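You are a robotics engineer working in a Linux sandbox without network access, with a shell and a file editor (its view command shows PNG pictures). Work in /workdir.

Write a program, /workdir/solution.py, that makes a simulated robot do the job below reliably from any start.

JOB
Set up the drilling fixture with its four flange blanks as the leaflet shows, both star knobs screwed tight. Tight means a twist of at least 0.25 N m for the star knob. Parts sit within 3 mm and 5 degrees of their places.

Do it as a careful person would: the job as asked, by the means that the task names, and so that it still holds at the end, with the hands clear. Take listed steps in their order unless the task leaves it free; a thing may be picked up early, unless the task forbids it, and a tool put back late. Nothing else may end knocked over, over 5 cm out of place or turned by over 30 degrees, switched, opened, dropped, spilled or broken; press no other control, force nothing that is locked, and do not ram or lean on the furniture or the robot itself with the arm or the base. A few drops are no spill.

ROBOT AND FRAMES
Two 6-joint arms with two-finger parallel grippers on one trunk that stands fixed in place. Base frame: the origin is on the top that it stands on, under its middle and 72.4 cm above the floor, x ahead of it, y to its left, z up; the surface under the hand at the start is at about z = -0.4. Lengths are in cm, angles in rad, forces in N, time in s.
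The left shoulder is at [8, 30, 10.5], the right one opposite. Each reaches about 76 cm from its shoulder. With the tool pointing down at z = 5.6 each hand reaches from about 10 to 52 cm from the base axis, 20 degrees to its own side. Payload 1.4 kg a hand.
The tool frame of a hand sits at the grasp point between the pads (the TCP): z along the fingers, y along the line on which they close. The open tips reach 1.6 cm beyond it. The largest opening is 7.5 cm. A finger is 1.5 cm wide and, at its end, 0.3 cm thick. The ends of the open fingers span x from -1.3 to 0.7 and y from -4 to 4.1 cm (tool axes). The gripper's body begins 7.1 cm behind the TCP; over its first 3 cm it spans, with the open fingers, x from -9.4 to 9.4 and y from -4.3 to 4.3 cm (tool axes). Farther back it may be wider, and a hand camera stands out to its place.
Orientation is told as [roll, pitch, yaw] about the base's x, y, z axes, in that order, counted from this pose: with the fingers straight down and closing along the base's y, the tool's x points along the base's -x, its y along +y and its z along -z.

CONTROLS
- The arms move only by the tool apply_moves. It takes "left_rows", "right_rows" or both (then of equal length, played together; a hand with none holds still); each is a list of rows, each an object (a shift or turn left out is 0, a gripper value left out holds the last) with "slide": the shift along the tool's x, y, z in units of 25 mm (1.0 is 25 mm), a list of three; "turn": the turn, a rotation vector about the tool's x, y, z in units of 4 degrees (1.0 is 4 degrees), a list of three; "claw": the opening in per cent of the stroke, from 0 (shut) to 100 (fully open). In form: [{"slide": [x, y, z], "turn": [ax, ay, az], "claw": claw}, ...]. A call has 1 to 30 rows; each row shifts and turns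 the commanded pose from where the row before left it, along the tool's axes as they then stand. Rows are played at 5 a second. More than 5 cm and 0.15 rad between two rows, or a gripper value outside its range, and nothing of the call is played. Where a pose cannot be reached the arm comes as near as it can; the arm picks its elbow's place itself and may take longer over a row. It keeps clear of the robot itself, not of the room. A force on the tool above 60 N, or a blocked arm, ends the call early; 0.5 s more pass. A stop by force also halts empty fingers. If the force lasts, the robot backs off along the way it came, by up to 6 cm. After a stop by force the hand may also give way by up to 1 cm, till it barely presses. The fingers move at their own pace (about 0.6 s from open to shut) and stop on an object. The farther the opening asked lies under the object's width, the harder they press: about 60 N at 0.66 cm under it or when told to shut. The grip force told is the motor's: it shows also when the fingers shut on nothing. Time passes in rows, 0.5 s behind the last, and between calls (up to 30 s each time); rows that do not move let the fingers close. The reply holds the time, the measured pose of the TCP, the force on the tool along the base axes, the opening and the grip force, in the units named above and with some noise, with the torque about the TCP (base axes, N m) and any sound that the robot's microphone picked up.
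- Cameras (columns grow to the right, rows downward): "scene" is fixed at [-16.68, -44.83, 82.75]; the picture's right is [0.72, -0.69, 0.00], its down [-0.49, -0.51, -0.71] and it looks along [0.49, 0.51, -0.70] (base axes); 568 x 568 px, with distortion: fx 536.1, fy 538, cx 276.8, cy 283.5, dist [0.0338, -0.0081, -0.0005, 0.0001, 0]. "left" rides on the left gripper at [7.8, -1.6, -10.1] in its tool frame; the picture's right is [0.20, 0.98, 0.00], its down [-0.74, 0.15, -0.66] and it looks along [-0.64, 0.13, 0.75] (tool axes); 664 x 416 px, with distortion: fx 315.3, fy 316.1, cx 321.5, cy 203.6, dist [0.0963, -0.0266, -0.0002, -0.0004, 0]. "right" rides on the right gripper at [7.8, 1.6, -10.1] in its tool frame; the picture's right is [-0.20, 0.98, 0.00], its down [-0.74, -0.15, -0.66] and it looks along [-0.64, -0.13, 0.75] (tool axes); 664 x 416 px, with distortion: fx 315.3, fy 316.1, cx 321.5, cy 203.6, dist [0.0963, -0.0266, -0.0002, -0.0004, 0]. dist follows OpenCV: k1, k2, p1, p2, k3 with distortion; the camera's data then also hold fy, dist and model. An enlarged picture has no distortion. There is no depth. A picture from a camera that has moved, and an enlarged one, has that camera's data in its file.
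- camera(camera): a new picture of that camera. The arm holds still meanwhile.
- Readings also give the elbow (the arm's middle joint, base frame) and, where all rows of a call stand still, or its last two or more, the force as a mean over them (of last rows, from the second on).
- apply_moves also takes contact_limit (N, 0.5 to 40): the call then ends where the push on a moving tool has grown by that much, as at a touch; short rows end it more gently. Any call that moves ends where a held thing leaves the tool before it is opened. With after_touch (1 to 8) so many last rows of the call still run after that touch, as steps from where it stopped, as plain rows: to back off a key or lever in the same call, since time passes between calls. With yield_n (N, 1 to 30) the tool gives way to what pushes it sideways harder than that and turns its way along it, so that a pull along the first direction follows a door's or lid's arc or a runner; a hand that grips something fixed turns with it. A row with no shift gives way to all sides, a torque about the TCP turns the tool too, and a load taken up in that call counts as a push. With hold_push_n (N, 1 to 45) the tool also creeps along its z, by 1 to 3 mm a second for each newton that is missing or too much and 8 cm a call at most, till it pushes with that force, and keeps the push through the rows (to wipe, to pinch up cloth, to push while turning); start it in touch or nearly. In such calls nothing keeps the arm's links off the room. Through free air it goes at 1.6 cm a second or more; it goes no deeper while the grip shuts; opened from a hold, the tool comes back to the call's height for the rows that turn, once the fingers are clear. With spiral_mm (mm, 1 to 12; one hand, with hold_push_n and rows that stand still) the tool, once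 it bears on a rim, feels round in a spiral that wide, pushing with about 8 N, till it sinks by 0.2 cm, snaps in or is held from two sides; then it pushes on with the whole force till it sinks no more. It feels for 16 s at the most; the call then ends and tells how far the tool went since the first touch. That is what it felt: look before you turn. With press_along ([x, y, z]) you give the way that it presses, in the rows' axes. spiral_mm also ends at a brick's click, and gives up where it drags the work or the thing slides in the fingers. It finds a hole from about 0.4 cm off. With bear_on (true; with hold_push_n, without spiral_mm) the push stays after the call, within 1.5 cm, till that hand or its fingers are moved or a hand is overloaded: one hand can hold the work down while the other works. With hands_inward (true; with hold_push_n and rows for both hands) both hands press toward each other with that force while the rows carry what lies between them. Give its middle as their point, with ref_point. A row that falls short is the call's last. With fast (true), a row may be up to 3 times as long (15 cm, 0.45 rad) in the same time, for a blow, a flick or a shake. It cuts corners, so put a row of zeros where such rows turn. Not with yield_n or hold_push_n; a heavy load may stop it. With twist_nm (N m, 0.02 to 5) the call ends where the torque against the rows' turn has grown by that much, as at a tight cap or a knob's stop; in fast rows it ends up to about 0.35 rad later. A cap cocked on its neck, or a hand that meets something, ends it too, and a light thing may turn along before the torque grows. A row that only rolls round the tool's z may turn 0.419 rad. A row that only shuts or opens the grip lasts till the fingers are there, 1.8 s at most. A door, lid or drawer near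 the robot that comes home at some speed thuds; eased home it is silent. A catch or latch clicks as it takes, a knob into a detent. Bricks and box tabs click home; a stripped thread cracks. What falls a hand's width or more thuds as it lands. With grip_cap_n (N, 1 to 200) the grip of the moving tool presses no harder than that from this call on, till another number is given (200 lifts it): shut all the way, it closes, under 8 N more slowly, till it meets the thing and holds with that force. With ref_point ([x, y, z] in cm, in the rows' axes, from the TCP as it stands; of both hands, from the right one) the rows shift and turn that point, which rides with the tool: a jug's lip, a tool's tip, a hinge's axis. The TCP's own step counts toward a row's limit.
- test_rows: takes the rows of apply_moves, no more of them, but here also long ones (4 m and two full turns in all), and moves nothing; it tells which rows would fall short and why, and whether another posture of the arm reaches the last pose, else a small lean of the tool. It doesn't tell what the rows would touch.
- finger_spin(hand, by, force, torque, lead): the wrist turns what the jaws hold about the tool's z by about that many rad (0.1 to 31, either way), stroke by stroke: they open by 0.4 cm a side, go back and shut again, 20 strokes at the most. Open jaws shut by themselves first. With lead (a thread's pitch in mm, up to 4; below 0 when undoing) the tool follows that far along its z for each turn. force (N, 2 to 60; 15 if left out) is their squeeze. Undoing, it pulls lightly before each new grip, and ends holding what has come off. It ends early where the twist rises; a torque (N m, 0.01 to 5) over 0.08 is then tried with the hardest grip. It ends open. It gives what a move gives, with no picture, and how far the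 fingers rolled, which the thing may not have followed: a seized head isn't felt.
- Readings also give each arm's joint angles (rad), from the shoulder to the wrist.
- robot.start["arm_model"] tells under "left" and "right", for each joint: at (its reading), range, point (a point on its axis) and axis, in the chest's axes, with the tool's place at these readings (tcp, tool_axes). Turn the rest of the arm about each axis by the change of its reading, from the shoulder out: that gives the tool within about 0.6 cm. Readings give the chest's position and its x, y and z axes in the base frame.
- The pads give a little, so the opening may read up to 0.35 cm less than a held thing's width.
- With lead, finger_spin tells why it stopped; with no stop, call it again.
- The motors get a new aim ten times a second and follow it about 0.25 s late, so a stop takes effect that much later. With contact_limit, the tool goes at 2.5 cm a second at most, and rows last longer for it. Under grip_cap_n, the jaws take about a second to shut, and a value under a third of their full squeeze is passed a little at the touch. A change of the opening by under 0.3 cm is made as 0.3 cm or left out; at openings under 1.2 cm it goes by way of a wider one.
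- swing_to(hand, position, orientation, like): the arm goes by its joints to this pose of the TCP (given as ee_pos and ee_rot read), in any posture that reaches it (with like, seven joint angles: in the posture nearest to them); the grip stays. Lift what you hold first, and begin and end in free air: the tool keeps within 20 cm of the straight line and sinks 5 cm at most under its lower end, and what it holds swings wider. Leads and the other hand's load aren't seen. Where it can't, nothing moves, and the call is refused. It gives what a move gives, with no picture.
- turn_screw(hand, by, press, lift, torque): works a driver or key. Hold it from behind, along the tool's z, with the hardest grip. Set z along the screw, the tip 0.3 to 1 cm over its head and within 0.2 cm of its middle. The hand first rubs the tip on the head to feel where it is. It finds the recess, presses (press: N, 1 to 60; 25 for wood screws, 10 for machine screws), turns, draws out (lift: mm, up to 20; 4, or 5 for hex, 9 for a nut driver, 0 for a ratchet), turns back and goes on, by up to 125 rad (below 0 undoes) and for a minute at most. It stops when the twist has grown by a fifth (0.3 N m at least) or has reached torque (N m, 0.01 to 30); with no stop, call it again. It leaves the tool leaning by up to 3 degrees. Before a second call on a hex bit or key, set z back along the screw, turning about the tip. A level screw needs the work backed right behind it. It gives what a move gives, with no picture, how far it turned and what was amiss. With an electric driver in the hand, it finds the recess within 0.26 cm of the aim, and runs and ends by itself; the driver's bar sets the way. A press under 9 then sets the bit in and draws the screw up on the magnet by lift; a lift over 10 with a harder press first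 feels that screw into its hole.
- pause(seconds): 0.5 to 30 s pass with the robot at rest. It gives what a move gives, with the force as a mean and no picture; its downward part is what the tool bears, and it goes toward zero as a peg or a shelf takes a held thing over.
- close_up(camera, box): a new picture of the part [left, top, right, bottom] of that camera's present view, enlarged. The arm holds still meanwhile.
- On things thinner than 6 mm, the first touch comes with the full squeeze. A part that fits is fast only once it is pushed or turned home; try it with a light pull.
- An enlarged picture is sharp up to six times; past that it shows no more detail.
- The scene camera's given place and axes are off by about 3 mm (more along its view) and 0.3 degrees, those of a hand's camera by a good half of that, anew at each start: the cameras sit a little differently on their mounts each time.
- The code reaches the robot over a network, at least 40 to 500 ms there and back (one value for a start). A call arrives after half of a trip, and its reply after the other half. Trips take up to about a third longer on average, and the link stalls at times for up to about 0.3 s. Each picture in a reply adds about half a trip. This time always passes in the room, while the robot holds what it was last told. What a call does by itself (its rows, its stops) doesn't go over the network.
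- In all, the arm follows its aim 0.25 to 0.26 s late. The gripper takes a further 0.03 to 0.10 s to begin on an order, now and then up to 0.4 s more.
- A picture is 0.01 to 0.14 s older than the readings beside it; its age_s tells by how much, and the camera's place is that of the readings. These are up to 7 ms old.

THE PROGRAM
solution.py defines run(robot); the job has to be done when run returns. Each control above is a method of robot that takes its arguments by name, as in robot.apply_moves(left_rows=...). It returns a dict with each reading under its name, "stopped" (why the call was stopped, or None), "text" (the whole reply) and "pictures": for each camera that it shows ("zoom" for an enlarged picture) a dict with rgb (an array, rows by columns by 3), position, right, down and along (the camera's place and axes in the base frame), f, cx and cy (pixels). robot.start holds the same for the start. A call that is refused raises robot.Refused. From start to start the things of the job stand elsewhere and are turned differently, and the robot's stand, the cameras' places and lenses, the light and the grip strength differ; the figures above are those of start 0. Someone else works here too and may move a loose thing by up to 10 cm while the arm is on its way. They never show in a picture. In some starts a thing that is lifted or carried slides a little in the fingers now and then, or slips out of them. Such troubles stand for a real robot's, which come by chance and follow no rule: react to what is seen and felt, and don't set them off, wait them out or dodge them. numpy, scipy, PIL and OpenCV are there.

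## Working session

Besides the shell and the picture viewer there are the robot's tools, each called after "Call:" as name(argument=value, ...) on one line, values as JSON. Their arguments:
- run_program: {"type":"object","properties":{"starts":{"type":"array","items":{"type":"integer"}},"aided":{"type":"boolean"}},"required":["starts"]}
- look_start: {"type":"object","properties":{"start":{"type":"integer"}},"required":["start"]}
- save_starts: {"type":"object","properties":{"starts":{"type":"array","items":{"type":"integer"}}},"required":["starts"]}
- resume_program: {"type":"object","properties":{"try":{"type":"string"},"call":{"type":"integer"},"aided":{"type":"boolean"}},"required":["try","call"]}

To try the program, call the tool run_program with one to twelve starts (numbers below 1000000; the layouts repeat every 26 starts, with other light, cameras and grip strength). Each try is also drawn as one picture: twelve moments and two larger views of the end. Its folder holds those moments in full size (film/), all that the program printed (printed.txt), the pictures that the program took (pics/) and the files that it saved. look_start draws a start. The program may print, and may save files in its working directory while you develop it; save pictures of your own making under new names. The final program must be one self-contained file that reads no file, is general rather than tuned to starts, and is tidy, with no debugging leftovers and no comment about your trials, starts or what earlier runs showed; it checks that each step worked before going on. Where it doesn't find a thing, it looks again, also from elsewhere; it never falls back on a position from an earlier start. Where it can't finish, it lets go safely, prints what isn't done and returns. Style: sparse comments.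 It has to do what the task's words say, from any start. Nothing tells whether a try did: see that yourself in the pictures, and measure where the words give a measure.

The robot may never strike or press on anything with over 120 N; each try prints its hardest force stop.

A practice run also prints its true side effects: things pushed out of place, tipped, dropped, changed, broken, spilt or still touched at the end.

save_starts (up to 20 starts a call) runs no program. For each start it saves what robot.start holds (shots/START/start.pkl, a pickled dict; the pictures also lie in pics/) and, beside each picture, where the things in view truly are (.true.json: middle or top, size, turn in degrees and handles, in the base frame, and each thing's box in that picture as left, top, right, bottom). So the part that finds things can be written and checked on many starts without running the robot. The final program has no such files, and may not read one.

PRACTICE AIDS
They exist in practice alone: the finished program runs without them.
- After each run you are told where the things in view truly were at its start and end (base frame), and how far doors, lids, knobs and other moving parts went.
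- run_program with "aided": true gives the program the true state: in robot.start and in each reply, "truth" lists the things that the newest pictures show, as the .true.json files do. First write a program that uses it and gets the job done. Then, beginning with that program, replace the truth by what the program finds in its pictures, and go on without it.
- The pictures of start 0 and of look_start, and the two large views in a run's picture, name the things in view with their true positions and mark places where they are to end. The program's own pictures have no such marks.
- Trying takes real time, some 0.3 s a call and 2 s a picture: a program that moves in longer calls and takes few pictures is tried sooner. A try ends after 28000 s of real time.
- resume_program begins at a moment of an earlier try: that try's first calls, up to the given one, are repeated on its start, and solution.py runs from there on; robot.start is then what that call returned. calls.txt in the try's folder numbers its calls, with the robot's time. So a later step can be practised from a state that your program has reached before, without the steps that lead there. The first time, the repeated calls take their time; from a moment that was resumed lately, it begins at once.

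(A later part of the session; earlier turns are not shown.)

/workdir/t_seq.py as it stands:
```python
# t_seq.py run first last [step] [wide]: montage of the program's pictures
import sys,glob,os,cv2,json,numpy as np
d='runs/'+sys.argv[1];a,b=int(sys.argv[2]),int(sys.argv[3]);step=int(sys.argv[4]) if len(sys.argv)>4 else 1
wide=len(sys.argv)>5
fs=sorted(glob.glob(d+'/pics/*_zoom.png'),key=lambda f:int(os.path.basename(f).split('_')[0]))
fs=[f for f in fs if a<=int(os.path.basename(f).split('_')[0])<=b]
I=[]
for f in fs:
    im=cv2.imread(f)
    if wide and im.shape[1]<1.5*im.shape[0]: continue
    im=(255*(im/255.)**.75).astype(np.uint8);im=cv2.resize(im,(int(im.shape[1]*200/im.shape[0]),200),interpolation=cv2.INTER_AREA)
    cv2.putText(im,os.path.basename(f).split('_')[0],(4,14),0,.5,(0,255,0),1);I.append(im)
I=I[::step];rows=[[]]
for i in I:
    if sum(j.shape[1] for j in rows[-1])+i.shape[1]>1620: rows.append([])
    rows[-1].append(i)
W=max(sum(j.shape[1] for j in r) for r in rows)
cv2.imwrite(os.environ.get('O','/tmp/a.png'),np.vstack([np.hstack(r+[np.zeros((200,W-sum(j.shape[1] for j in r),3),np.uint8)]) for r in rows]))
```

View /tmp/b.png

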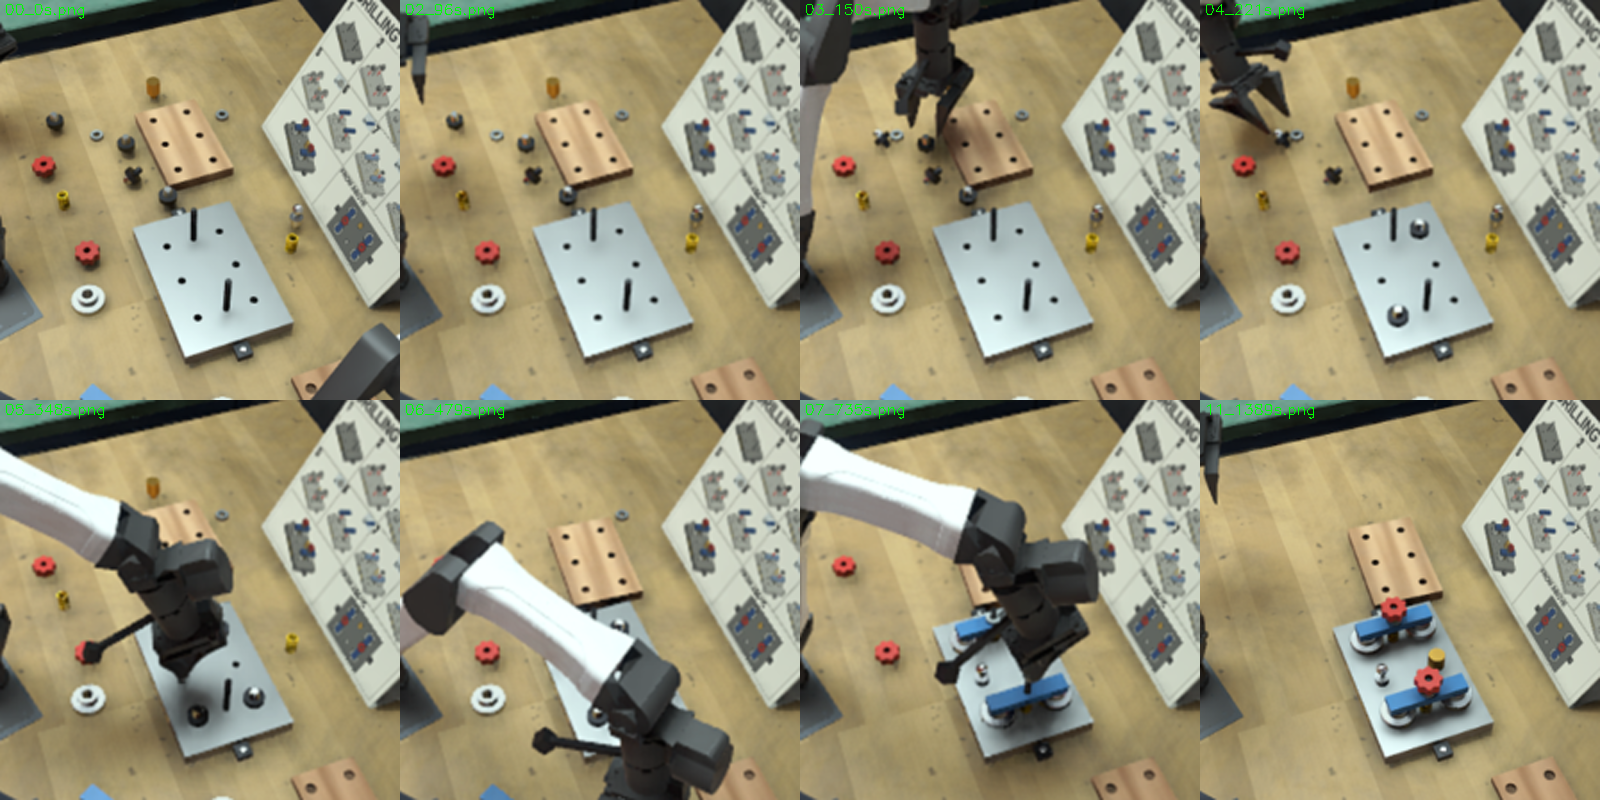

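View /tmp/a.png

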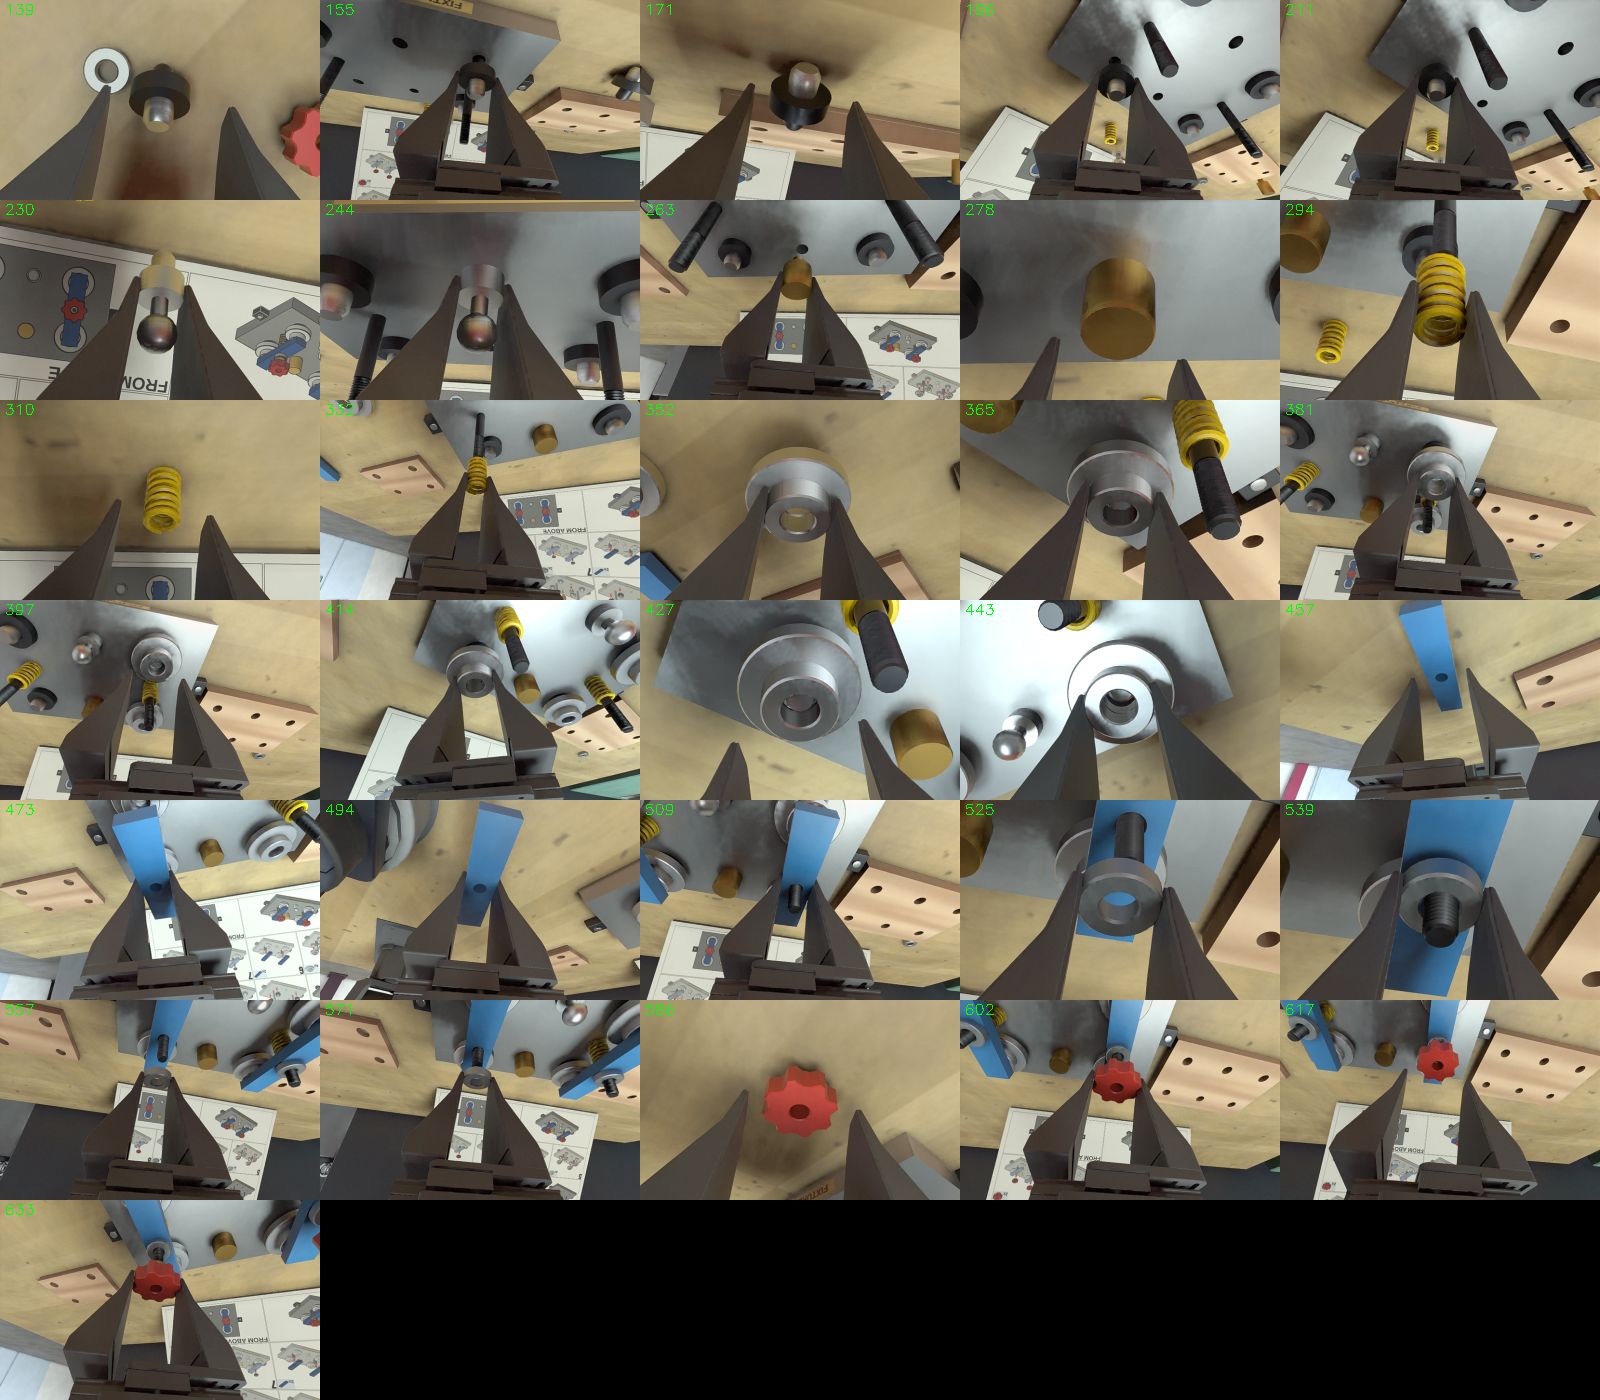

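```bash
cd /workdir && python t_seq.py 047_start320 245 265 1; sed -n 228,256p runs/047_start320/calls.txt | tr '\n' '|'; sed -n '/^# -* planning/,/^# -* handling/p' solution.py; sed -n '/^class Thing/,/^# -* arms/p' solution.py
```

```text
228 377.7 s close_up|229 378.6 s swing_to|230 380.2 s apply_moves|231 380.5 s close_up|232 380.7 s close_up|233 382.2 s apply_moves|234 382.3 s close_up|235 384.4 s apply_moves|236 386.8 s apply_moves|237 386.9 s close_up|238 387.1 s close_up|239 388.6 s apply_moves|240 390.6 s apply_moves|241 390.6 s close_up|242 390.9 s close_up|243 396.6 s apply_moves|244 396.6 s close_up|245 398.7 s apply_moves|246 398.8 s close_up|247 400.6 s apply_moves|248 402.0 s apply_moves|249 404.1 s apply_moves|250 404.1 s close_up|251 406.9 s apply_moves|252 406.9 s close_up|253 407.1 s close_up|254 408.0 s swing_to|255 409.4 s apply_moves|256 409.5 s close_up|# ---------------------------------------------------------------- planning

# Width between the fingers, lowest height on the part that they may reach, greatest lean, price, roll.
GRIPS = {'pin': [(3.1, 1.55, 180, 0, 0), (1.54, 2.5, 30, 8, 0)],
         'ball': [(2.2, 1.6, 180, 0, 0), (1.77, 3.55, 90, 4, 0), (1.19, 0.05, 180, 8, 0)],
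         'puck': [(2.6, 2.2, 180, 0, 0)], 'spring': [(1.8, 1.5, 110, 0, 0)],
         'flange': [(3.2, 1.15, 45, 0, 0), (5.2, 0.15, 180, 4, 0)],
         'clamp': [(2.6, 0.7, 45, 0, 0), (2.6, 1.25, 30, 4, 0), (1.3, 1.2, 30, 4, 90), (1.3, 1.2, 30, 4, -90),
                   (2.6, 0.9, 45, 4, 180)],
         'washer': [(2.5, 0.1, 110, 0, 0)], 'knob': [(3.85, 1.05, 180, 0, 0)]}
LAYING_TILTS = {'pin': (0, 51, 128), 'ball': (0, 96), 'puck': (0, 90), 'spring': (0, 90), 'flange': (0, 55, 132),
                'clamp': (0, 50, ON_END), 'washer': (0, 50), 'knob': (0, 48, 90)}
TIP_CORNERS = np.array([(0.57, 0, 1.6), (-0.57, 0, 1.6)])
NEVER, RELAY_PRICE = 1e4, 10


def spun(pose, count):
    return pose @ frame(R=about(2, 2 * PI * np.arange(count) / count))


def upright(pose):
    return frame(pose[:3, 3], turn_onto(pose[:3, 2], EZ) @ pose[:3, :3])


@functools.lru_cache(None)
def holds(kind, awkward=False):
    """The ways to hold a part: its poses in the tool's frame, the widths to be spanned and the prices.

    Awkward holds, canted or off the middle, serve where a part is too near or too far for the others.
    """
    found = []
    cants = np.arange(-0.5, 0.51, 0.125) if awkward else [0]
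    offsets = (-4.5, -2.5, 0, 2.5, 4.5) if awkward and kind == 'clamp' else [0]
    for (width, floor, most, price, roll), lean, cant, offset in itertools.product(
            GRIPS[kind], np.arange(-172.5, 181, 7.5), cants, offsets):
        if abs(lean) <= most + 8 * awkward:
            R = about(1, PI + lean * DEG)
            pad = np.array([0.2 * np.sin(lean * DEG) - 0.15, 0, 1.15])
            pivot = pad + (0.55 - max(0.4, ((pad - TIP_CORNERS) @ R[:, 2]).max())) * R[:, 2]
            rolled = frame(1.25 * EZ, about(0, roll * DEG)) @ frame(-1.25 * EZ)
            pose = frame(pivot, R @ about(0, cant)) @ frame([offset, 0, -floor - 0.55]) @ rolled
            extra = min(abs(lean - 4) / 28, 1.8) ** 2 + 25 * abs(cant) ** 0.7 + 1.5 * abs(offset)
            found.append((pose, max(width, 2.2), price + extra))
    return tuple(np.array(column) for column in zip(*found))


class Site:
    """A pose in which a part lies or is to lie; the hand comes down on it from 'rise' above.

    The hand's margins shrink by 'leeway' at a part that has proved hard to get at.
    """
    care = 0

    def __init__(self, kind, pose, thing=None):
        self.kind, self.pose, self.thing = kind, pose, thing
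        self.rise = apply(pose, SOLIDS[kind].hull)[:, 2].max() - self.centre()[2] + 2.0
        self.leeway = np.clip(0.3 * (thing.setbacks - 1), 0, 1.2) if thing else 0

    def centre(self):
        return apply(self.pose, SOLIDS[self.kind].middle)

    def poses(self):
        """The poses that are as good as this one by the part's symmetry."""
        if self.kind == 'clamp' or self.kind == 'knob' and self.thing:
            return spun(self.pose, 2 if self.kind == 'clamp' else 8)
        axis = self.pose[:3, 2]
        level = unit(np.cross(EZ, axis) + 1e-6 * np.cross(axis, EX))
        return spun(frame(self.pose[:3, 3], np.array([np.cross(level, axis), level, axis]).T), 24)


def way_out(tools):
    """The steepest direction in which open fingers can leave what lies between them."""
    return unit(EZ - tools[..., :3, 1] * tools[..., 2:3, 1])


def crowding(spheres, blocks):
    """For each set of spheres, a price for how near it comes to the blocks."""
    low, high = spheres[..., :3].min((0, 1)), spheres[..., :3].max((0, 1))
    price = np.zeros(len(spheres))
    for block in blocks:
        centre, extent = block.pose[:3, 3], abs(block.pose[:3, :3]) @ block.half[[0, -2, -1]]
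        if (centre + extent + 4 > low).all() and (centre - extent - 4 < high).all():
            near = (abs(spheres[..., :3] - centre) < extent + spheres[..., 3:] + 1.2).all(-1)
            gaps = np.full(near.shape, 1.2)
            gaps[near] = block.distance(spheres[near][:, :3]) - spheres[near][:, 3]
            gap = np.minimum(gaps.min(1), 1.2)
            price += 1.5 * (1.2 - gap) ** 2 + 150 * np.maximum(-gap, 0) + NEVER * (gap < -0.4)
    return price


def wary_hand(opening):
    """The hand with a margin that grows away from the fingertips."""
    spheres = hand_beads(opening)
    spheres[:, 3] += 0.045 * norm(spheres[:, [0, 2]] - [0, 1.6], axis=1)
    return spheres


def price_approach(arm, tools, widths, rise, blocks, leeway=0):
    """For each tool pose, the price of coming straight down onto it."""
    path = shifted(tools[:, None], np.array([0, 0.3, 0.6, 1])[:, None] * rise * way_out(tools)[:, None])
    joints, room = arm.solve(path)
    room = (room + [0, 0.005, 0.01, 0.02]).min(1)
    price = (np.maximum(0.25 - room, 0) / 0.11) ** 2 + 600 * np.maximum(0.06 - room, 0) + NEVER * (room < 0.015)
    price += 0.15 * (joints[:, 0, 4:] ** 2).sum(1)
    sight = beads(*np.outer([0.25, 0.8], arm.calibration.mount[:3, 3] - EZ) + EZ, 0.7, 6)
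    for width in set(widths):
        some = np.flatnonzero((price < NEVER) & (widths == width))
        if len(some):
            hand = wary_hand(width + 1.0) - [0, 0, 0, leeway]
            price[some] += crowding(placed(path[some], hand).reshape(len(some), -1, 4), blocks)
            some = some[price[some] < NEVER]
        if len(some):
            price[some] += np.minimum(crowding(placed(path[some], sight).reshape(len(some), -1, 4), blocks), 2.5)
            gap = arm.body_clearance(joints[some][:, [0, 2, 3]], hand_beads(width + 1.0), blocks).min(1)
            price[some] += 3 * np.maximum(2.3 - gap, 0) ** 3 + NEVER * (gap < 0.1 - leeway)
    for failed in arm.failures:
        price += 10 * np.exp(-(norm(tools[:, :3, 3] - failed[:3, 3], axis=1) / 3) ** 2 -
                             norm(tools[:, :3, :3] - failed[:3, :3], axis=(1, 2)) ** 2 / 0.4)
    return price


def price_site(arm, site, hold_poses, widths):
    """For each way to hold the part, the least price of the site and the tool pose that has it."""
    tools = site.poses()[None] @ inverse(hold_poses)[:, None]
    prices = np.full(tools.shape[:2], NEVER)
    sensible = (tools[..., 2, 2] < -0.33) & ((abs(tools[..., 2, 1]) < 0.73) | (site.kind == 'clamp'))
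    blocks = arm.room.blocks(without=[site.thing])
    prices[sensible] = price_approach(arm, tools[sensible], np.broadcast_to(widths[:, None], prices.shape)[sensible],
                                      site.rise, blocks, site.leeway) + 20 * tools[sensible][:, 2, 1] ** 2
    prices += site.care * np.maximum(tools[..., 2, 2] + 0.8, 0)
    return prices.min(1), tools[np.arange(len(tools)), prices.argmin(1)]


def cheapest(*moves):
    return min(moves, key=lambda move: move.price)


class Planner:
    """Finds the cheapest ways to carry parts between sites in the room as it is now."""

    def __init__(self, rig, awkward=False):
        self.rig, self.room, self.awkward = rig, rig.room, awkward
        self.priced = functools.lru_cache(None)(lambda arm, site: price_site(arm, site, *holds(site.kind, awkward)[:2]))

    def carry(self, source, target):
        poses, widths, prices = holds(source.kind, self.awkward)
        best = SimpleNamespace(price=NEVER)
        for arm in self.rig.arms:
            taking, tools = self.priced(arm, source)
            some = np.argsort(prices + taking)[:min(50, (taking < 100).sum())]
            if len(some):
                total = (prices + taking)[some] + price_site(arm, target, poses[some], widths[some])[0]
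                k = some[total.argmin()]
                if total.min() < best.price:
                    best = SimpleNamespace(price=total.min(), arm=arm, source=source, target=target,
                                           hold=poses[k], width=widths[k], tool=tools[k], awkward=self.awkward)
        return best

    def free_sites(self, kind, tilts, count):
        """Poses on the bare table between the arms' bases and the furniture."""
        room, rng, solid = self.room, self.rig.random, SOLIDS[kind]
        corners = np.array([arm.true.base for arm in self.rig.arms] + [*apply(room.plate, [(-32, 4, 0), (32, 4, 0)])])
        spots = rng.dirichlet([0.8] * 4, 20 * count) @ corners * [1, 1, 0] + (room.level + 0.5) * EZ
        gaps = clearance(np.c_[spots, np.full(len(spots), solid.reach)][:, None], room.blocks()[1:], 5.0)
        reach = cdist(spots[:, :2], corners[:2, :2])
        merits = gaps + rng.uniform(0, 3, len(gaps)) - 0.4 * np.maximum(18 - reach.min(1), 0)
        merits -= (np.arange(len(gaps)) % 3 > 0) * 0.3 * np.maximum(reach.max(1) - 46, 0)
        sites = []
        for place, tilt in zip(spots[np.argsort(-merits)[:count]], itertools.cycle(tilts)):
            R = about(2, rng.uniform(0, 2 * PI)) @ tilted(kind, tilt)
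            sites.append(Site(kind, frame(place - R @ solid.middle * [1, 1, 0] - (solid.hull @ R[2]).min() * EZ, R)))
        return sites

    def relay(self, source, seats, then):
        """The move to a place on the table from which the part is easier to fit."""
        tilt = angle_between(source.pose[:3, 2], EZ) / DEG
        tilts = [t for t in LAYING_TILTS[source.kind] if tilt - 105 < t < tilt + 20 or t == 51]
        best = SimpleNamespace(price=NEVER)
        for site in self.free_sites(source.kind, tilts, 24 * len(tilts)):
            move = self.carry(source, site)
            if move.price < best.price - 2:
                onward = min(then.carry(seat, site).price for seat in seats)
                hope = 60 - 20 * site.pose[2, 2] + 0.2 * norm(site.centre() - seats[0].centre())
                move.price += min(onward, hope) + 4 * (site.kind == 'pin' and site.pose[2, 2] > 0.9)
                best = cheapest(best, move)
        best.price += RELAY_PRICE
        return best


# ---------------------------------------------------------------- handling the parts
class Thing:
    def __init__(self, kind, pose, solid=None):
        self.kind, self.pose, self.solid = kind, pose, solid or SOLIDS[kind]
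        self.setbacks = 0

    def centre(self):
        return apply(self.pose, self.solid.middle)

    def flipped(self):
        heights = self.solid.pieces[0].corners()[:, 2]
        return Thing(self.kind, self.pose @ frame((heights.min() + heights.max()) * EZ, about(0, PI)))

    def blocks(self):
        return [block.moved(self.pose) for block in self.solid.blocks]


def fixture(plate):
    return [Thing('plate', plate, PLATE)] + [Thing('stud', plate @ frame([*at, 0]), STUD) for at in STUDS]


def staged(view, camera, things, covers=()):
    """The things as fit_edges takes them."""
    return [(view, camera, thing.solid, thing.pose, [(t.solid, t.pose) for t in [*things, *covers] if t is not thing])
            for thing in things]


class Room:
    def __init__(self):
        self.level, self.origin, self.plate = -0.4, np.zeros(3), None
        self.furniture, self.loose, self.fitted = [], [], []
        self.unknown_height, self.long_lost = 6.5, None

    def things(self):
        return self.furniture + self.loose + self.fitted

    def near(self, thing, loose=False):
        """The things that may hide some of this one."""
        return [other for other in self.furniture + self.fitted + self.loose * loose if other.kind != 'leaflet' and
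                other is not thing and norm(other.centre() - thing.centre()) < other.solid.reach + 9]

    def is_open(self, points):
        """Which points lie where a part may be: within reach, off the robot and not behind the leaflet."""
        reach = np.hypot(points[:, 0] - 6, abs(points[:, 1]) - 30)
        good = (reach < 74) & (reach > 4.5) & (norm(points[:, :2], axis=1) > 5.5)
        good &= (abs(apply(inverse(self.plate), points)[:, :2]) < [64, 46]).all(1)
        for thing in self.furniture:
            if thing.kind == 'leaflet':
                local = apply(inverse(thing.pose), points)
                good &= (local[:, 2] > -0.5) | (abs(local[:, 0]) > 21 - local[:, 2] / 2)
        return good

    def over_plate(self, point):
        return (abs(apply(inverse(self.plate), point)[:2]) < np.divide(PLATE_SIZE, 2)).all()

    def gap_to_fitted(self, points):
        return min((block.distance(points).min() for thing in self.fitted for block in thing.blocks()), default=9)

    def has_room_for(self, thing):
        """Whether a sighted thing neither is a fitted part nor reaches into one."""
        sight, hull = unit(thing.centre() - thing.eye), apply(thing.pose, thing.solid.hull)
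        return (self.gap_to_fitted(thing.centre()) > -0.4 and self.gap_to_fitted(hull) > -0.9 and
                all(norm(np.cross(t.centre() - thing.eye, sight)) > 0.7 for t in self.fitted if t.kind == thing.kind))

    def bare(self, view):
        """A copy of the view without the leaflet, the lugs and what stands on the plate."""
        view = View(view.rgb, view.f, view.centre, view.pose, view.free.copy())
        for thing in self.furniture + self.fitted:
            if thing.kind not in ('plate', 'board'):
                view.hide(apply(thing.pose, thing.solid.hull + 0.15 * np.sign(thing.solid.hull - thing.solid.middle)))
        for side in (-1, 1):
            view.hide(apply(self.plate, LUG * [side, 1, 1]))
        return view

    def pole(self):
        return POLE + [*self.origin, 0]

    def walls(self):
        """The wall behind the table, which runs about as the plate and the leaflet do."""
        feet = [thing.pose @ frame(R=about(0, -LEAFLET_SLOPE)) for thing in self.furniture if thing.kind == 'leaflet']
        wall = slab(300, 40, -99, 99, (0, 42.5))
        return [wall.moved(blend(self.plate @ frame(22.5 * EY), foot, 0.5)) for foot in feet]

    def blocks(self, without=()):
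        table = slab(400, 400, self.level - 50, self.level + self.unknown_height)
        return ([table] + [block.moved(frame(self.origin)) for block in STAND] + self.walls() +
                [block for thing in self.things() if thing not in without for block in thing.blocks()])


# ---------------------------------------------------------------- arms
```

View /tmp/a.png

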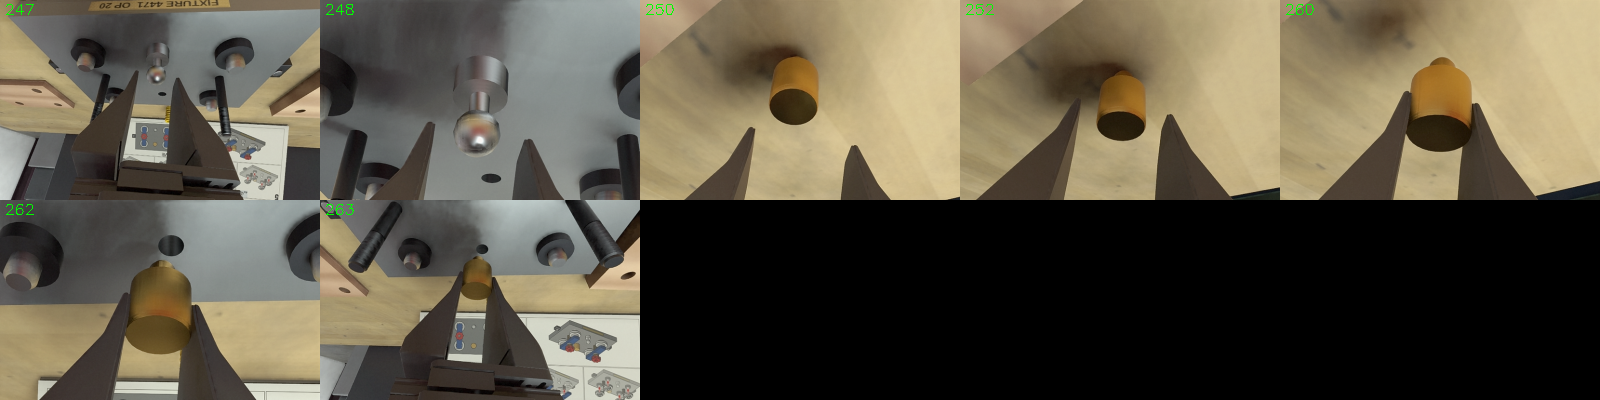

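```bash
cd /workdir && cat > solution.py <<'E'
def run(robot):
    s = robot.start
    r = robot.camera(camera='scene')
    print(r['left_joint angles'], r['left_ee_pos'], r['left_ee_rot'])
    print([t for t in r.get('truth', []) if 'stand' in str(t) or 'puck' in str(t)])
E
cat exp/dbg.py | head -120
```

```text
import re
class Dbg:
    """Logs calls and overlays while developing."""
    def __init__(s,rig,limit=1200,troubles=5):
        s.t0=time.time();s.limit=limit;s.tr=0;import builtins
        def pr(*a,**k):
            if k: return builtins.print(*a,**k)
            s.log('PRINT',*a);str(a[0]).startswith('Trying') or builtins.print(' '.join(map(str,a))[-400:]);s.tr+=str(a[0]).startswith('Trying')
            if s.tr>troubles: s.tr=-99;raise RuntimeError('too many troubles')
        globals()['print']=pr
        s.rig=rig;s.f=open('log.txt','w',buffering=1);s.n=0;s.time=0;s.k=0;s.truth=[];s.fits=[];os.makedirs('ov',exist_ok=True);np.set_printoptions(precision=3,suppress=True,linewidth=200)
        call=rig.call
        def spy(c,**k):
            r=call(c,**k);s.n+=1;s.time=r.get('time',s.time);s.truth=r.get('truth',s.truth)
            if 'time' in r: s.reply=r
            if time.time()-s.t0>s.limit: raise RuntimeError('time limit')
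            if r.get('stopped'): s.log('STOP',r['stopped'])
            for l in r.get('text','').split('\n'):
                if c!='close_up' and l and not re.match('time|(left|right)_(ee|con|mean|torq|open|grasp|joint|elb)|chest|stopped|.* joints allow|stops so far|hardest press',l): s.log('TEXT',l[:200])
            return r
        rig.call=spy
    def log(s,*a): print(s.n,'%.0fs'%s.time,*[' '.join(str(x).replace('[',' ').replace(']',';').split()) if isinstance(x,np.ndarray) else x for x in a],file=s.f)
    def show(s,view,things,text):
        sc=240/max(view.rgb.shape[:2]) if view.rgb.shape[0]==view.rgb.shape[1] else 1
        im=cv2.resize((255*(view.rgb[...,::-1]/255.)**.7).astype(np.uint8),None,fx=sc,fy=sc,interpolation=cv2.INTER_CUBIC)
        for t,c in things:
            for u in (outline(view,t.solid,t.pose,[(o.solid,o.pose) for o in c])[1]+.5)*sc-.5: cv2.circle(im,tuple(np.round(u*16).astype(int)),10,(0,255,0),-1,cv2.LINE_AA,4)
        t='%d %s'%(s.n,text);cv2.putText(im,t,(2,11),0,.4,(0,0,0),3);cv2.putText(im,t,(2,11),0,.4,(255,255,255),1)
        cv2.imwrite('ov/%04d_%s.jpg'%(s.n,text.split()[0]),im)
    def wrap(s,name,before=None,after=None,owner=None):
        f=getattr(owner,name) if owner else globals()[name]
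        def g(*a,**k):
            try: before and before(*a,**k)
            except Exception as e: s.log('HOOK',name,repr(e))
            r=f(*a,**k)
            try: after and after(r,*a,**k)
            except Exception as e: s.log('HOOK',name,repr(e))
            return r
        if owner: setattr(owner,name,g)
        else: globals()[name]=g
    def hook(s):
        L=s.log;mm=lambda e:np.r_[e[:3]*10,e[3:]/DEG].round(1)
        def rf(r,view,thing,covers,*a,**k): s.all=getattr(s,'all',[]);s.all=s.all[:1]+s.all[1:][-60:]+[r];s.V={id(x):s.V[id(x)] for x in s.all[:-1]};s.V[id(r)]=(view,covers)
        s.wrap('refit',after=rf)
        def sh(r,tag):
            v,c=s.V[id(r)];s.show(v,[(r,c)],'%s %s %.2f %.1f'%(tag,r.kind,r.score,r.shown));s.fits.append(dict(n=s.n,tag=tag,kind=r.kind,pose=r.pose,png=cv2.imencode('.png',v.rgb)[1],free=cv2.imencode('.png',v.free)[1],f=v.f,c=v.centre,vpose=v.pose))
        def spo(sv,a,t,f=globals()['spot']):
            s.all=[];p=t.centre();room=sv.room
            try: return f(sv,a,t)
            finally:
                r=([x for x in s.all if x.pose is t.pose]+s.all[:1])[0]
                L('  spot',r.kind,'%.2f %.2f'%(r.score,r.shown),'moved',(r.centre()-p).round(2),'tilt %.0f'%(angle_between(r.pose[:3,2],EZ)/DEG),'low %.2f'%(apply(r.pose,r.solid.hull)[:,2].min()-room.level));sh(r,'spot')
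        globals()['spot']=spo
        lean=lambda h:np.arctan2(-h[0,2],-h[2,2])/DEG
        def pk(sv,m): s.move=m;L('PICK',m.source.kind,m.arm.name,m.source.centre().round(1),'lean %.0f w %.1f price %.1f'%(lean(m.hold),m.width,m.price),'->',apply(inverse(s.rig.room.plate),m.target.centre()).round(1))
        s.wrap('approach',before=pk)
        def mh0(arm): s.h0=arm.held.pose
        def mh(r,arm): s.last=[f for f in s.all if f.score==arm.held.score][-1];L('  held %.2f %.2f'%(s.last.score,s.last.shown),'change',mm(np.r_[arm.held.pose[:3,3]-s.h0[:3,3],rotvec(arm.held.pose[:3,:3]@s.h0[:3,:3].T)]),'vs plan',(10*(arm.held.pose[:3,3]-s.move.hold[:3,3])).round(1),'open',arm.opening);sh(s.last,'held')
        s.wrap('measure_held',mh0,mh)
        s.wrap('settle',after=lambda r,a,p,t:L('  settle',mm(difference(p,a.pose()))),owner=Arm)
        def sp0(a,view,**k): s.p0=a.pose()
        def sp(r,a,view,**k):
            if not s.rig.room.unknown_height:
                L('    plate',r and '%.2f %d'%(r.score,r.count),'corr',mm(difference(s.p0,a.pose()))[:3],*(['off',mm(misfit(a,s.seat,s.seat.depth))] if a.held and getattr(s,'seat',0) else []))
                if not r or k.get('learn',True): s.show(view,[(t,s.rig.room.fitted) for t in fixture(s.rig.room.plate)],'plate')
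        s.wrap('sight_plate',sp0,sp,owner=Arm)
        def en(a,seat): s.seat=seat
        s.wrap('engage',en)
        def ls(r,a,by): L('  lowered %.2f'%by,mm(misfit(a,s.seat,s.seat.depth)),'F',s.reply[a.name+'_contact_force'])
        s.wrap('lower_shoulder',after=ls)
        s.moves=[]
        def pl0(a,path,*x,**k): s.m0=dict(n=s.n,arm=a.name,q0=a.q,c0=a.command,cmd=np.array(path),lead=a.lead.copy(),want=vars(s).pop('want',None),held=bool(a.held))
        s.wrap('play',pl0,lambda r,a,*x,**k:s.moves.append(dict(s.m0,q1=a.q,open=a.opening,F=a.force)),owner=Arm)
        s.wrap('move',lambda a,path,*x:setattr(s,'want',np.array(path)),owner=Arm)
        s.sh=sh;s.mm=mm
        s.wrap('push_home',after=lambda r,a,seat:L('  SEATED',seat.kind,mm(misfit(a,seat,0)),'F',s.reply[a.name+'_contact_force']))
        def ins(r,a,seat): L('  DONE %s %.2f %.2f'%(r.kind,r.score,r.shown),mm(difference(seat.pose,r.pose)));sh(r,'done')
        s.wrap('inspect',after=ins)
        s.wrap('note',after=lambda r,sv,v:L('  note',v.pose[:3,3].round(),sv.missing()),owner=Survey)
        s.wrap('reach',after=lambda r,t:L('REACH',t.arm.name,'lean %.0f stroke %.0f price %.1f gap %.2f'%(lean(t.stroke.hold),t.stroke.angle/DEG,t.stroke.price,t.gap())),owner=Turner)
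        s.wrap('swing',after=lambda r,t,a,b,*x,**k:b>a and L('  swing %.2f twist %.2f'%(b,t.twist()),t.arm.opening,t.arm.force,'off',mm(difference(t.tools(b),t.arm.pose()))),owner=Turner)
        s.wrap('travel',after=lambda r,a,*x:L('  travel',a.name,'lag',(1000*(a.command-a.q)).round()),owner=Arm)
```

Call:
resume_program(try="047_start320", call=250, aided=true)

```text
start 320: the program crashed; ended at 404 s after 1 calls; force stops 0; side effects: fx stand was pushed out of place; fx spring0 is still touched; picture: runs/048_start320/film.png
truly, at the start (base frame, cm): locating pin middle [31.2, 53.8, 1.8], turned 167.0 degrees; flange blank middle [17.0, 17.2, 1.0], turned 21.0 degrees; locating pin middle [38.9, 41.3, 1.8], turned 109.0 degrees; flange blank middle [15.3, -18.0, 1.0], turned -106.0 degrees; locating pin middle [38.1, 26.7, 1.8], turned -59.0 degrees; flange blank middle [22.7, -9.5, 1.0], turned -173.0 degrees; locating pin middle [36.0, 34.4, 1.5], turned -159.0 degrees; flange blank middle [5.3, -15.9, 1.0], turned 42.0 degrees; tooling ball middle [52.6, 10.5, 2.5], turned 83.0 degrees; brass setting puck middle [51.0, 50.9, 1.9], turned -43.0 degrees; lift spring middle [23.3, 36.2, 1.5], turned 80.0 degrees; bridge clamp middle [10.7, -1.9, 0.9], turned 106.0 degrees; thick washer middle [58.6, 38.8, 0.3], turned -143.0 degrees; lift spring middle [48.9, 7.2, 1.5], turned -19.0 degrees; bridge clamp middle [23.3, -28.0, 0.9], turned -36.0 degrees; thick washer middle [36.4, 47.7, 0.3], turned 20.0 degrees
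truly, at the end (base frame, cm): locating pin middle [31.9, 17.8, 2.6], turned 43.0 degrees; flange blank middle [17.0, 17.2, 1.0], turned 21.0 degrees; locating pin middle [40.6, 15.5, 2.6], turned 94.0 degrees; flange blank middle [15.3, -18.0, 1.0], turned -106.0 degrees; locating pin middle [28.3, 4.2, 2.6], turned -151.0 degrees; flange blank middle [22.7, -9.5, 1.0], turned -173.0 degrees; locating pin middle [37.0, 2.0, 2.6], turned -25.0 degrees; flange blank middle [5.3, -15.9, 1.0], turned 42.0 degrees; tooling ball middle [30.1, 11.0, 3.3], turned 67.0 degrees; brass setting puck middle [38.8, 8.7, 2.7], turned -102.0 degrees; lift spring middle [23.2, 36.1, 5.0], turned 80.0 degrees; bridge clamp middle [10.7, -1.9, 0.9], turned 106.0 degrees; thick washer middle [58.6, 38.8, 0.3], turned -143.0 degrees; lift spring middle [48.9, 7.2, 1.5], turned -19.0 degrees; bridge clamp middle [23.3, -28.0, 0.9], turned -36.0 degrees; thick washer middle [36.4, 47.7, 0.3], turned 20.0 degrees
Traceback (most recent call last):
  File "solution.py", line 4, in run
    print(r['left_joint angles'], r['left_ee_pos'], r['left_ee_rot'])
          ~^^^^^^^^^^^^^^^^^^^^^
KeyError: 'left_joint angles'
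```

Call:
resume_program(try="047_start320", call=251, aided=true)

```text
start 320: the program crashed; ended at 407 s after 1 calls; force stops 0; side effects: fx stand was pushed out of place; fx spring0 is still touched; picture: runs/049_start320/film.png
truly, at the start (base frame, cm): locating pin middle [31.2, 53.8, 1.8], turned 167.0 degrees; flange blank middle [17.0, 17.2, 1.0], turned 21.0 degrees; locating pin middle [38.9, 41.3, 1.8], turned 109.0 degrees; flange blank middle [15.3, -18.0, 1.0], turned -106.0 degrees; locating pin middle [38.1, 26.7, 1.8], turned -59.0 degrees; flange blank middle [22.7, -9.5, 1.0], turned -173.0 degrees; locating pin middle [36.0, 34.4, 1.5], turned -159.0 degrees; flange blank middle [5.3, -15.9, 1.0], turned 42.0 degrees; tooling ball middle [52.6, 10.5, 2.5], turned 83.0 degrees; brass setting puck middle [51.0, 50.9, 1.9], turned -43.0 degrees; lift spring middle [23.3, 36.2, 1.5], turned 80.0 degrees; bridge clamp middle [10.7, -1.9, 0.9], turned 106.0 degrees; thick washer middle [58.6, 38.8, 0.3], turned -143.0 degrees; lift spring middle [48.9, 7.2, 1.5], turned -19.0 degrees; bridge clamp middle [23.3, -28.0, 0.9], turned -36.0 degrees; thick washer middle [36.4, 47.7, 0.3], turned 20.0 degrees
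truly, at the end (base frame, cm): locating pin middle [31.9, 17.8, 2.6], turned 43.0 degrees; flange blank middle [17.0, 17.2, 1.0], turned 21.0 degrees; locating pin middle [40.6, 15.5, 2.6], turned 94.0 degrees; flange blank middle [15.3, -18.0, 1.0], turned -106.0 degrees; locating pin middle [28.3, 4.2, 2.6], turned -151.0 degrees; flange blank middle [22.7, -9.5, 1.0], turned -173.0 degrees; locating pin middle [37.0, 2.0, 2.6], turned -25.0 degrees; flange blank middle [5.3, -15.9, 1.0], turned 42.0 degrees; tooling ball middle [30.1, 11.0, 3.3], turned 67.0 degrees; brass setting puck middle [38.8, 8.7, 2.7], turned -102.0 degrees; lift spring middle [36.0, 16.7, 11.8], turned 80.0 degrees; bridge clamp middle [10.7, -1.9, 0.9], turned 106.0 degrees; lift spring middle [48.9, 7.2, 1.5], turned -19.0 degrees; bridge clamp middle [23.3, -28.0, 0.9], turned -36.0 degrees; thick washer middle [36.4, 47.7, 0.3], turned 20.0 degrees; star knob middle [24.3, 45.0, 1.1], turned -167.0 degrees
Traceback (most recent call last):
  File "solution.py", line 4, in run
    print(r['left_joint angles'], r['left_ee_pos'], r['left_ee_rot'])
          ~^^^^^^^^^^^^^^^^^^^^^
KeyError: 'left_joint angles'
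```

```bash
cd /workdir && cat > solution.py <<'E'
def run(robot):
    r = robot.pause(seconds=0.5)
    print(r['left_joint angles'], r['left_ee_pos'], r['left_ee_rot'])
E
sed -n 205,229p runs/047_start320/calls.txt | tr '\n' '|'; python - <<'E'
import json
for n in (247,248,250,252,260,262,263):
    j=json.load(open('/workdir/runs/047_start320/pics/%03d_zoom.json'%n));print(n,{k:j[k] for k in j if k in('position','along','time')})
E
```

```text
205 348.0 s apply_moves|206 348.1 s close_up|207 350.4 s apply_moves|208 352.8 s apply_moves|209 352.9 s close_up|210 353.1 s close_up|211 355.2 s apply_moves|212 357.0 s apply_moves|213 357.1 s close_up|214 357.3 s close_up|215 361.9 s apply_moves|216 362.0 s close_up|217 364.1 s apply_moves|218 364.2 s close_up|219 365.9 s apply_moves|220 367.2 s apply_moves|221 368.6 s apply_moves|222 370.1 s apply_moves|223 371.5 s apply_moves|224 373.5 s apply_moves|225 373.5 s close_up|226 377.5 s apply_moves|227 377.6 s close_up|228 377.7 s close_up|229 378.6 s swing_to|247 {'position': [19.77, 15.87, 13.44], 'along': [0.8234, -0.3648, -0.4345]}
248 {'position': [19.77, 15.87, 13.44], 'along': [0.8234, -0.3648, -0.4346]}
250 {'position': [42.13, 44.84, 15.48], 'along': [0.6637, 0.5072, -0.5498]}
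252 {'position': [42.24, 44.41, 12.37], 'along': [0.67, 0.5024, -0.5467]}
260 {'position': [42.0, 44.25, 15.32], 'along': [0.6616, 0.4966, -0.5618]}
262 {'position': [29.38, 12.62, 15.56], 'along': [0.763, -0.3354, -0.5527]}
263 {'position': [29.38, 12.62, 15.56], 'along': [0.763, -0.3354, -0.5527]}
```

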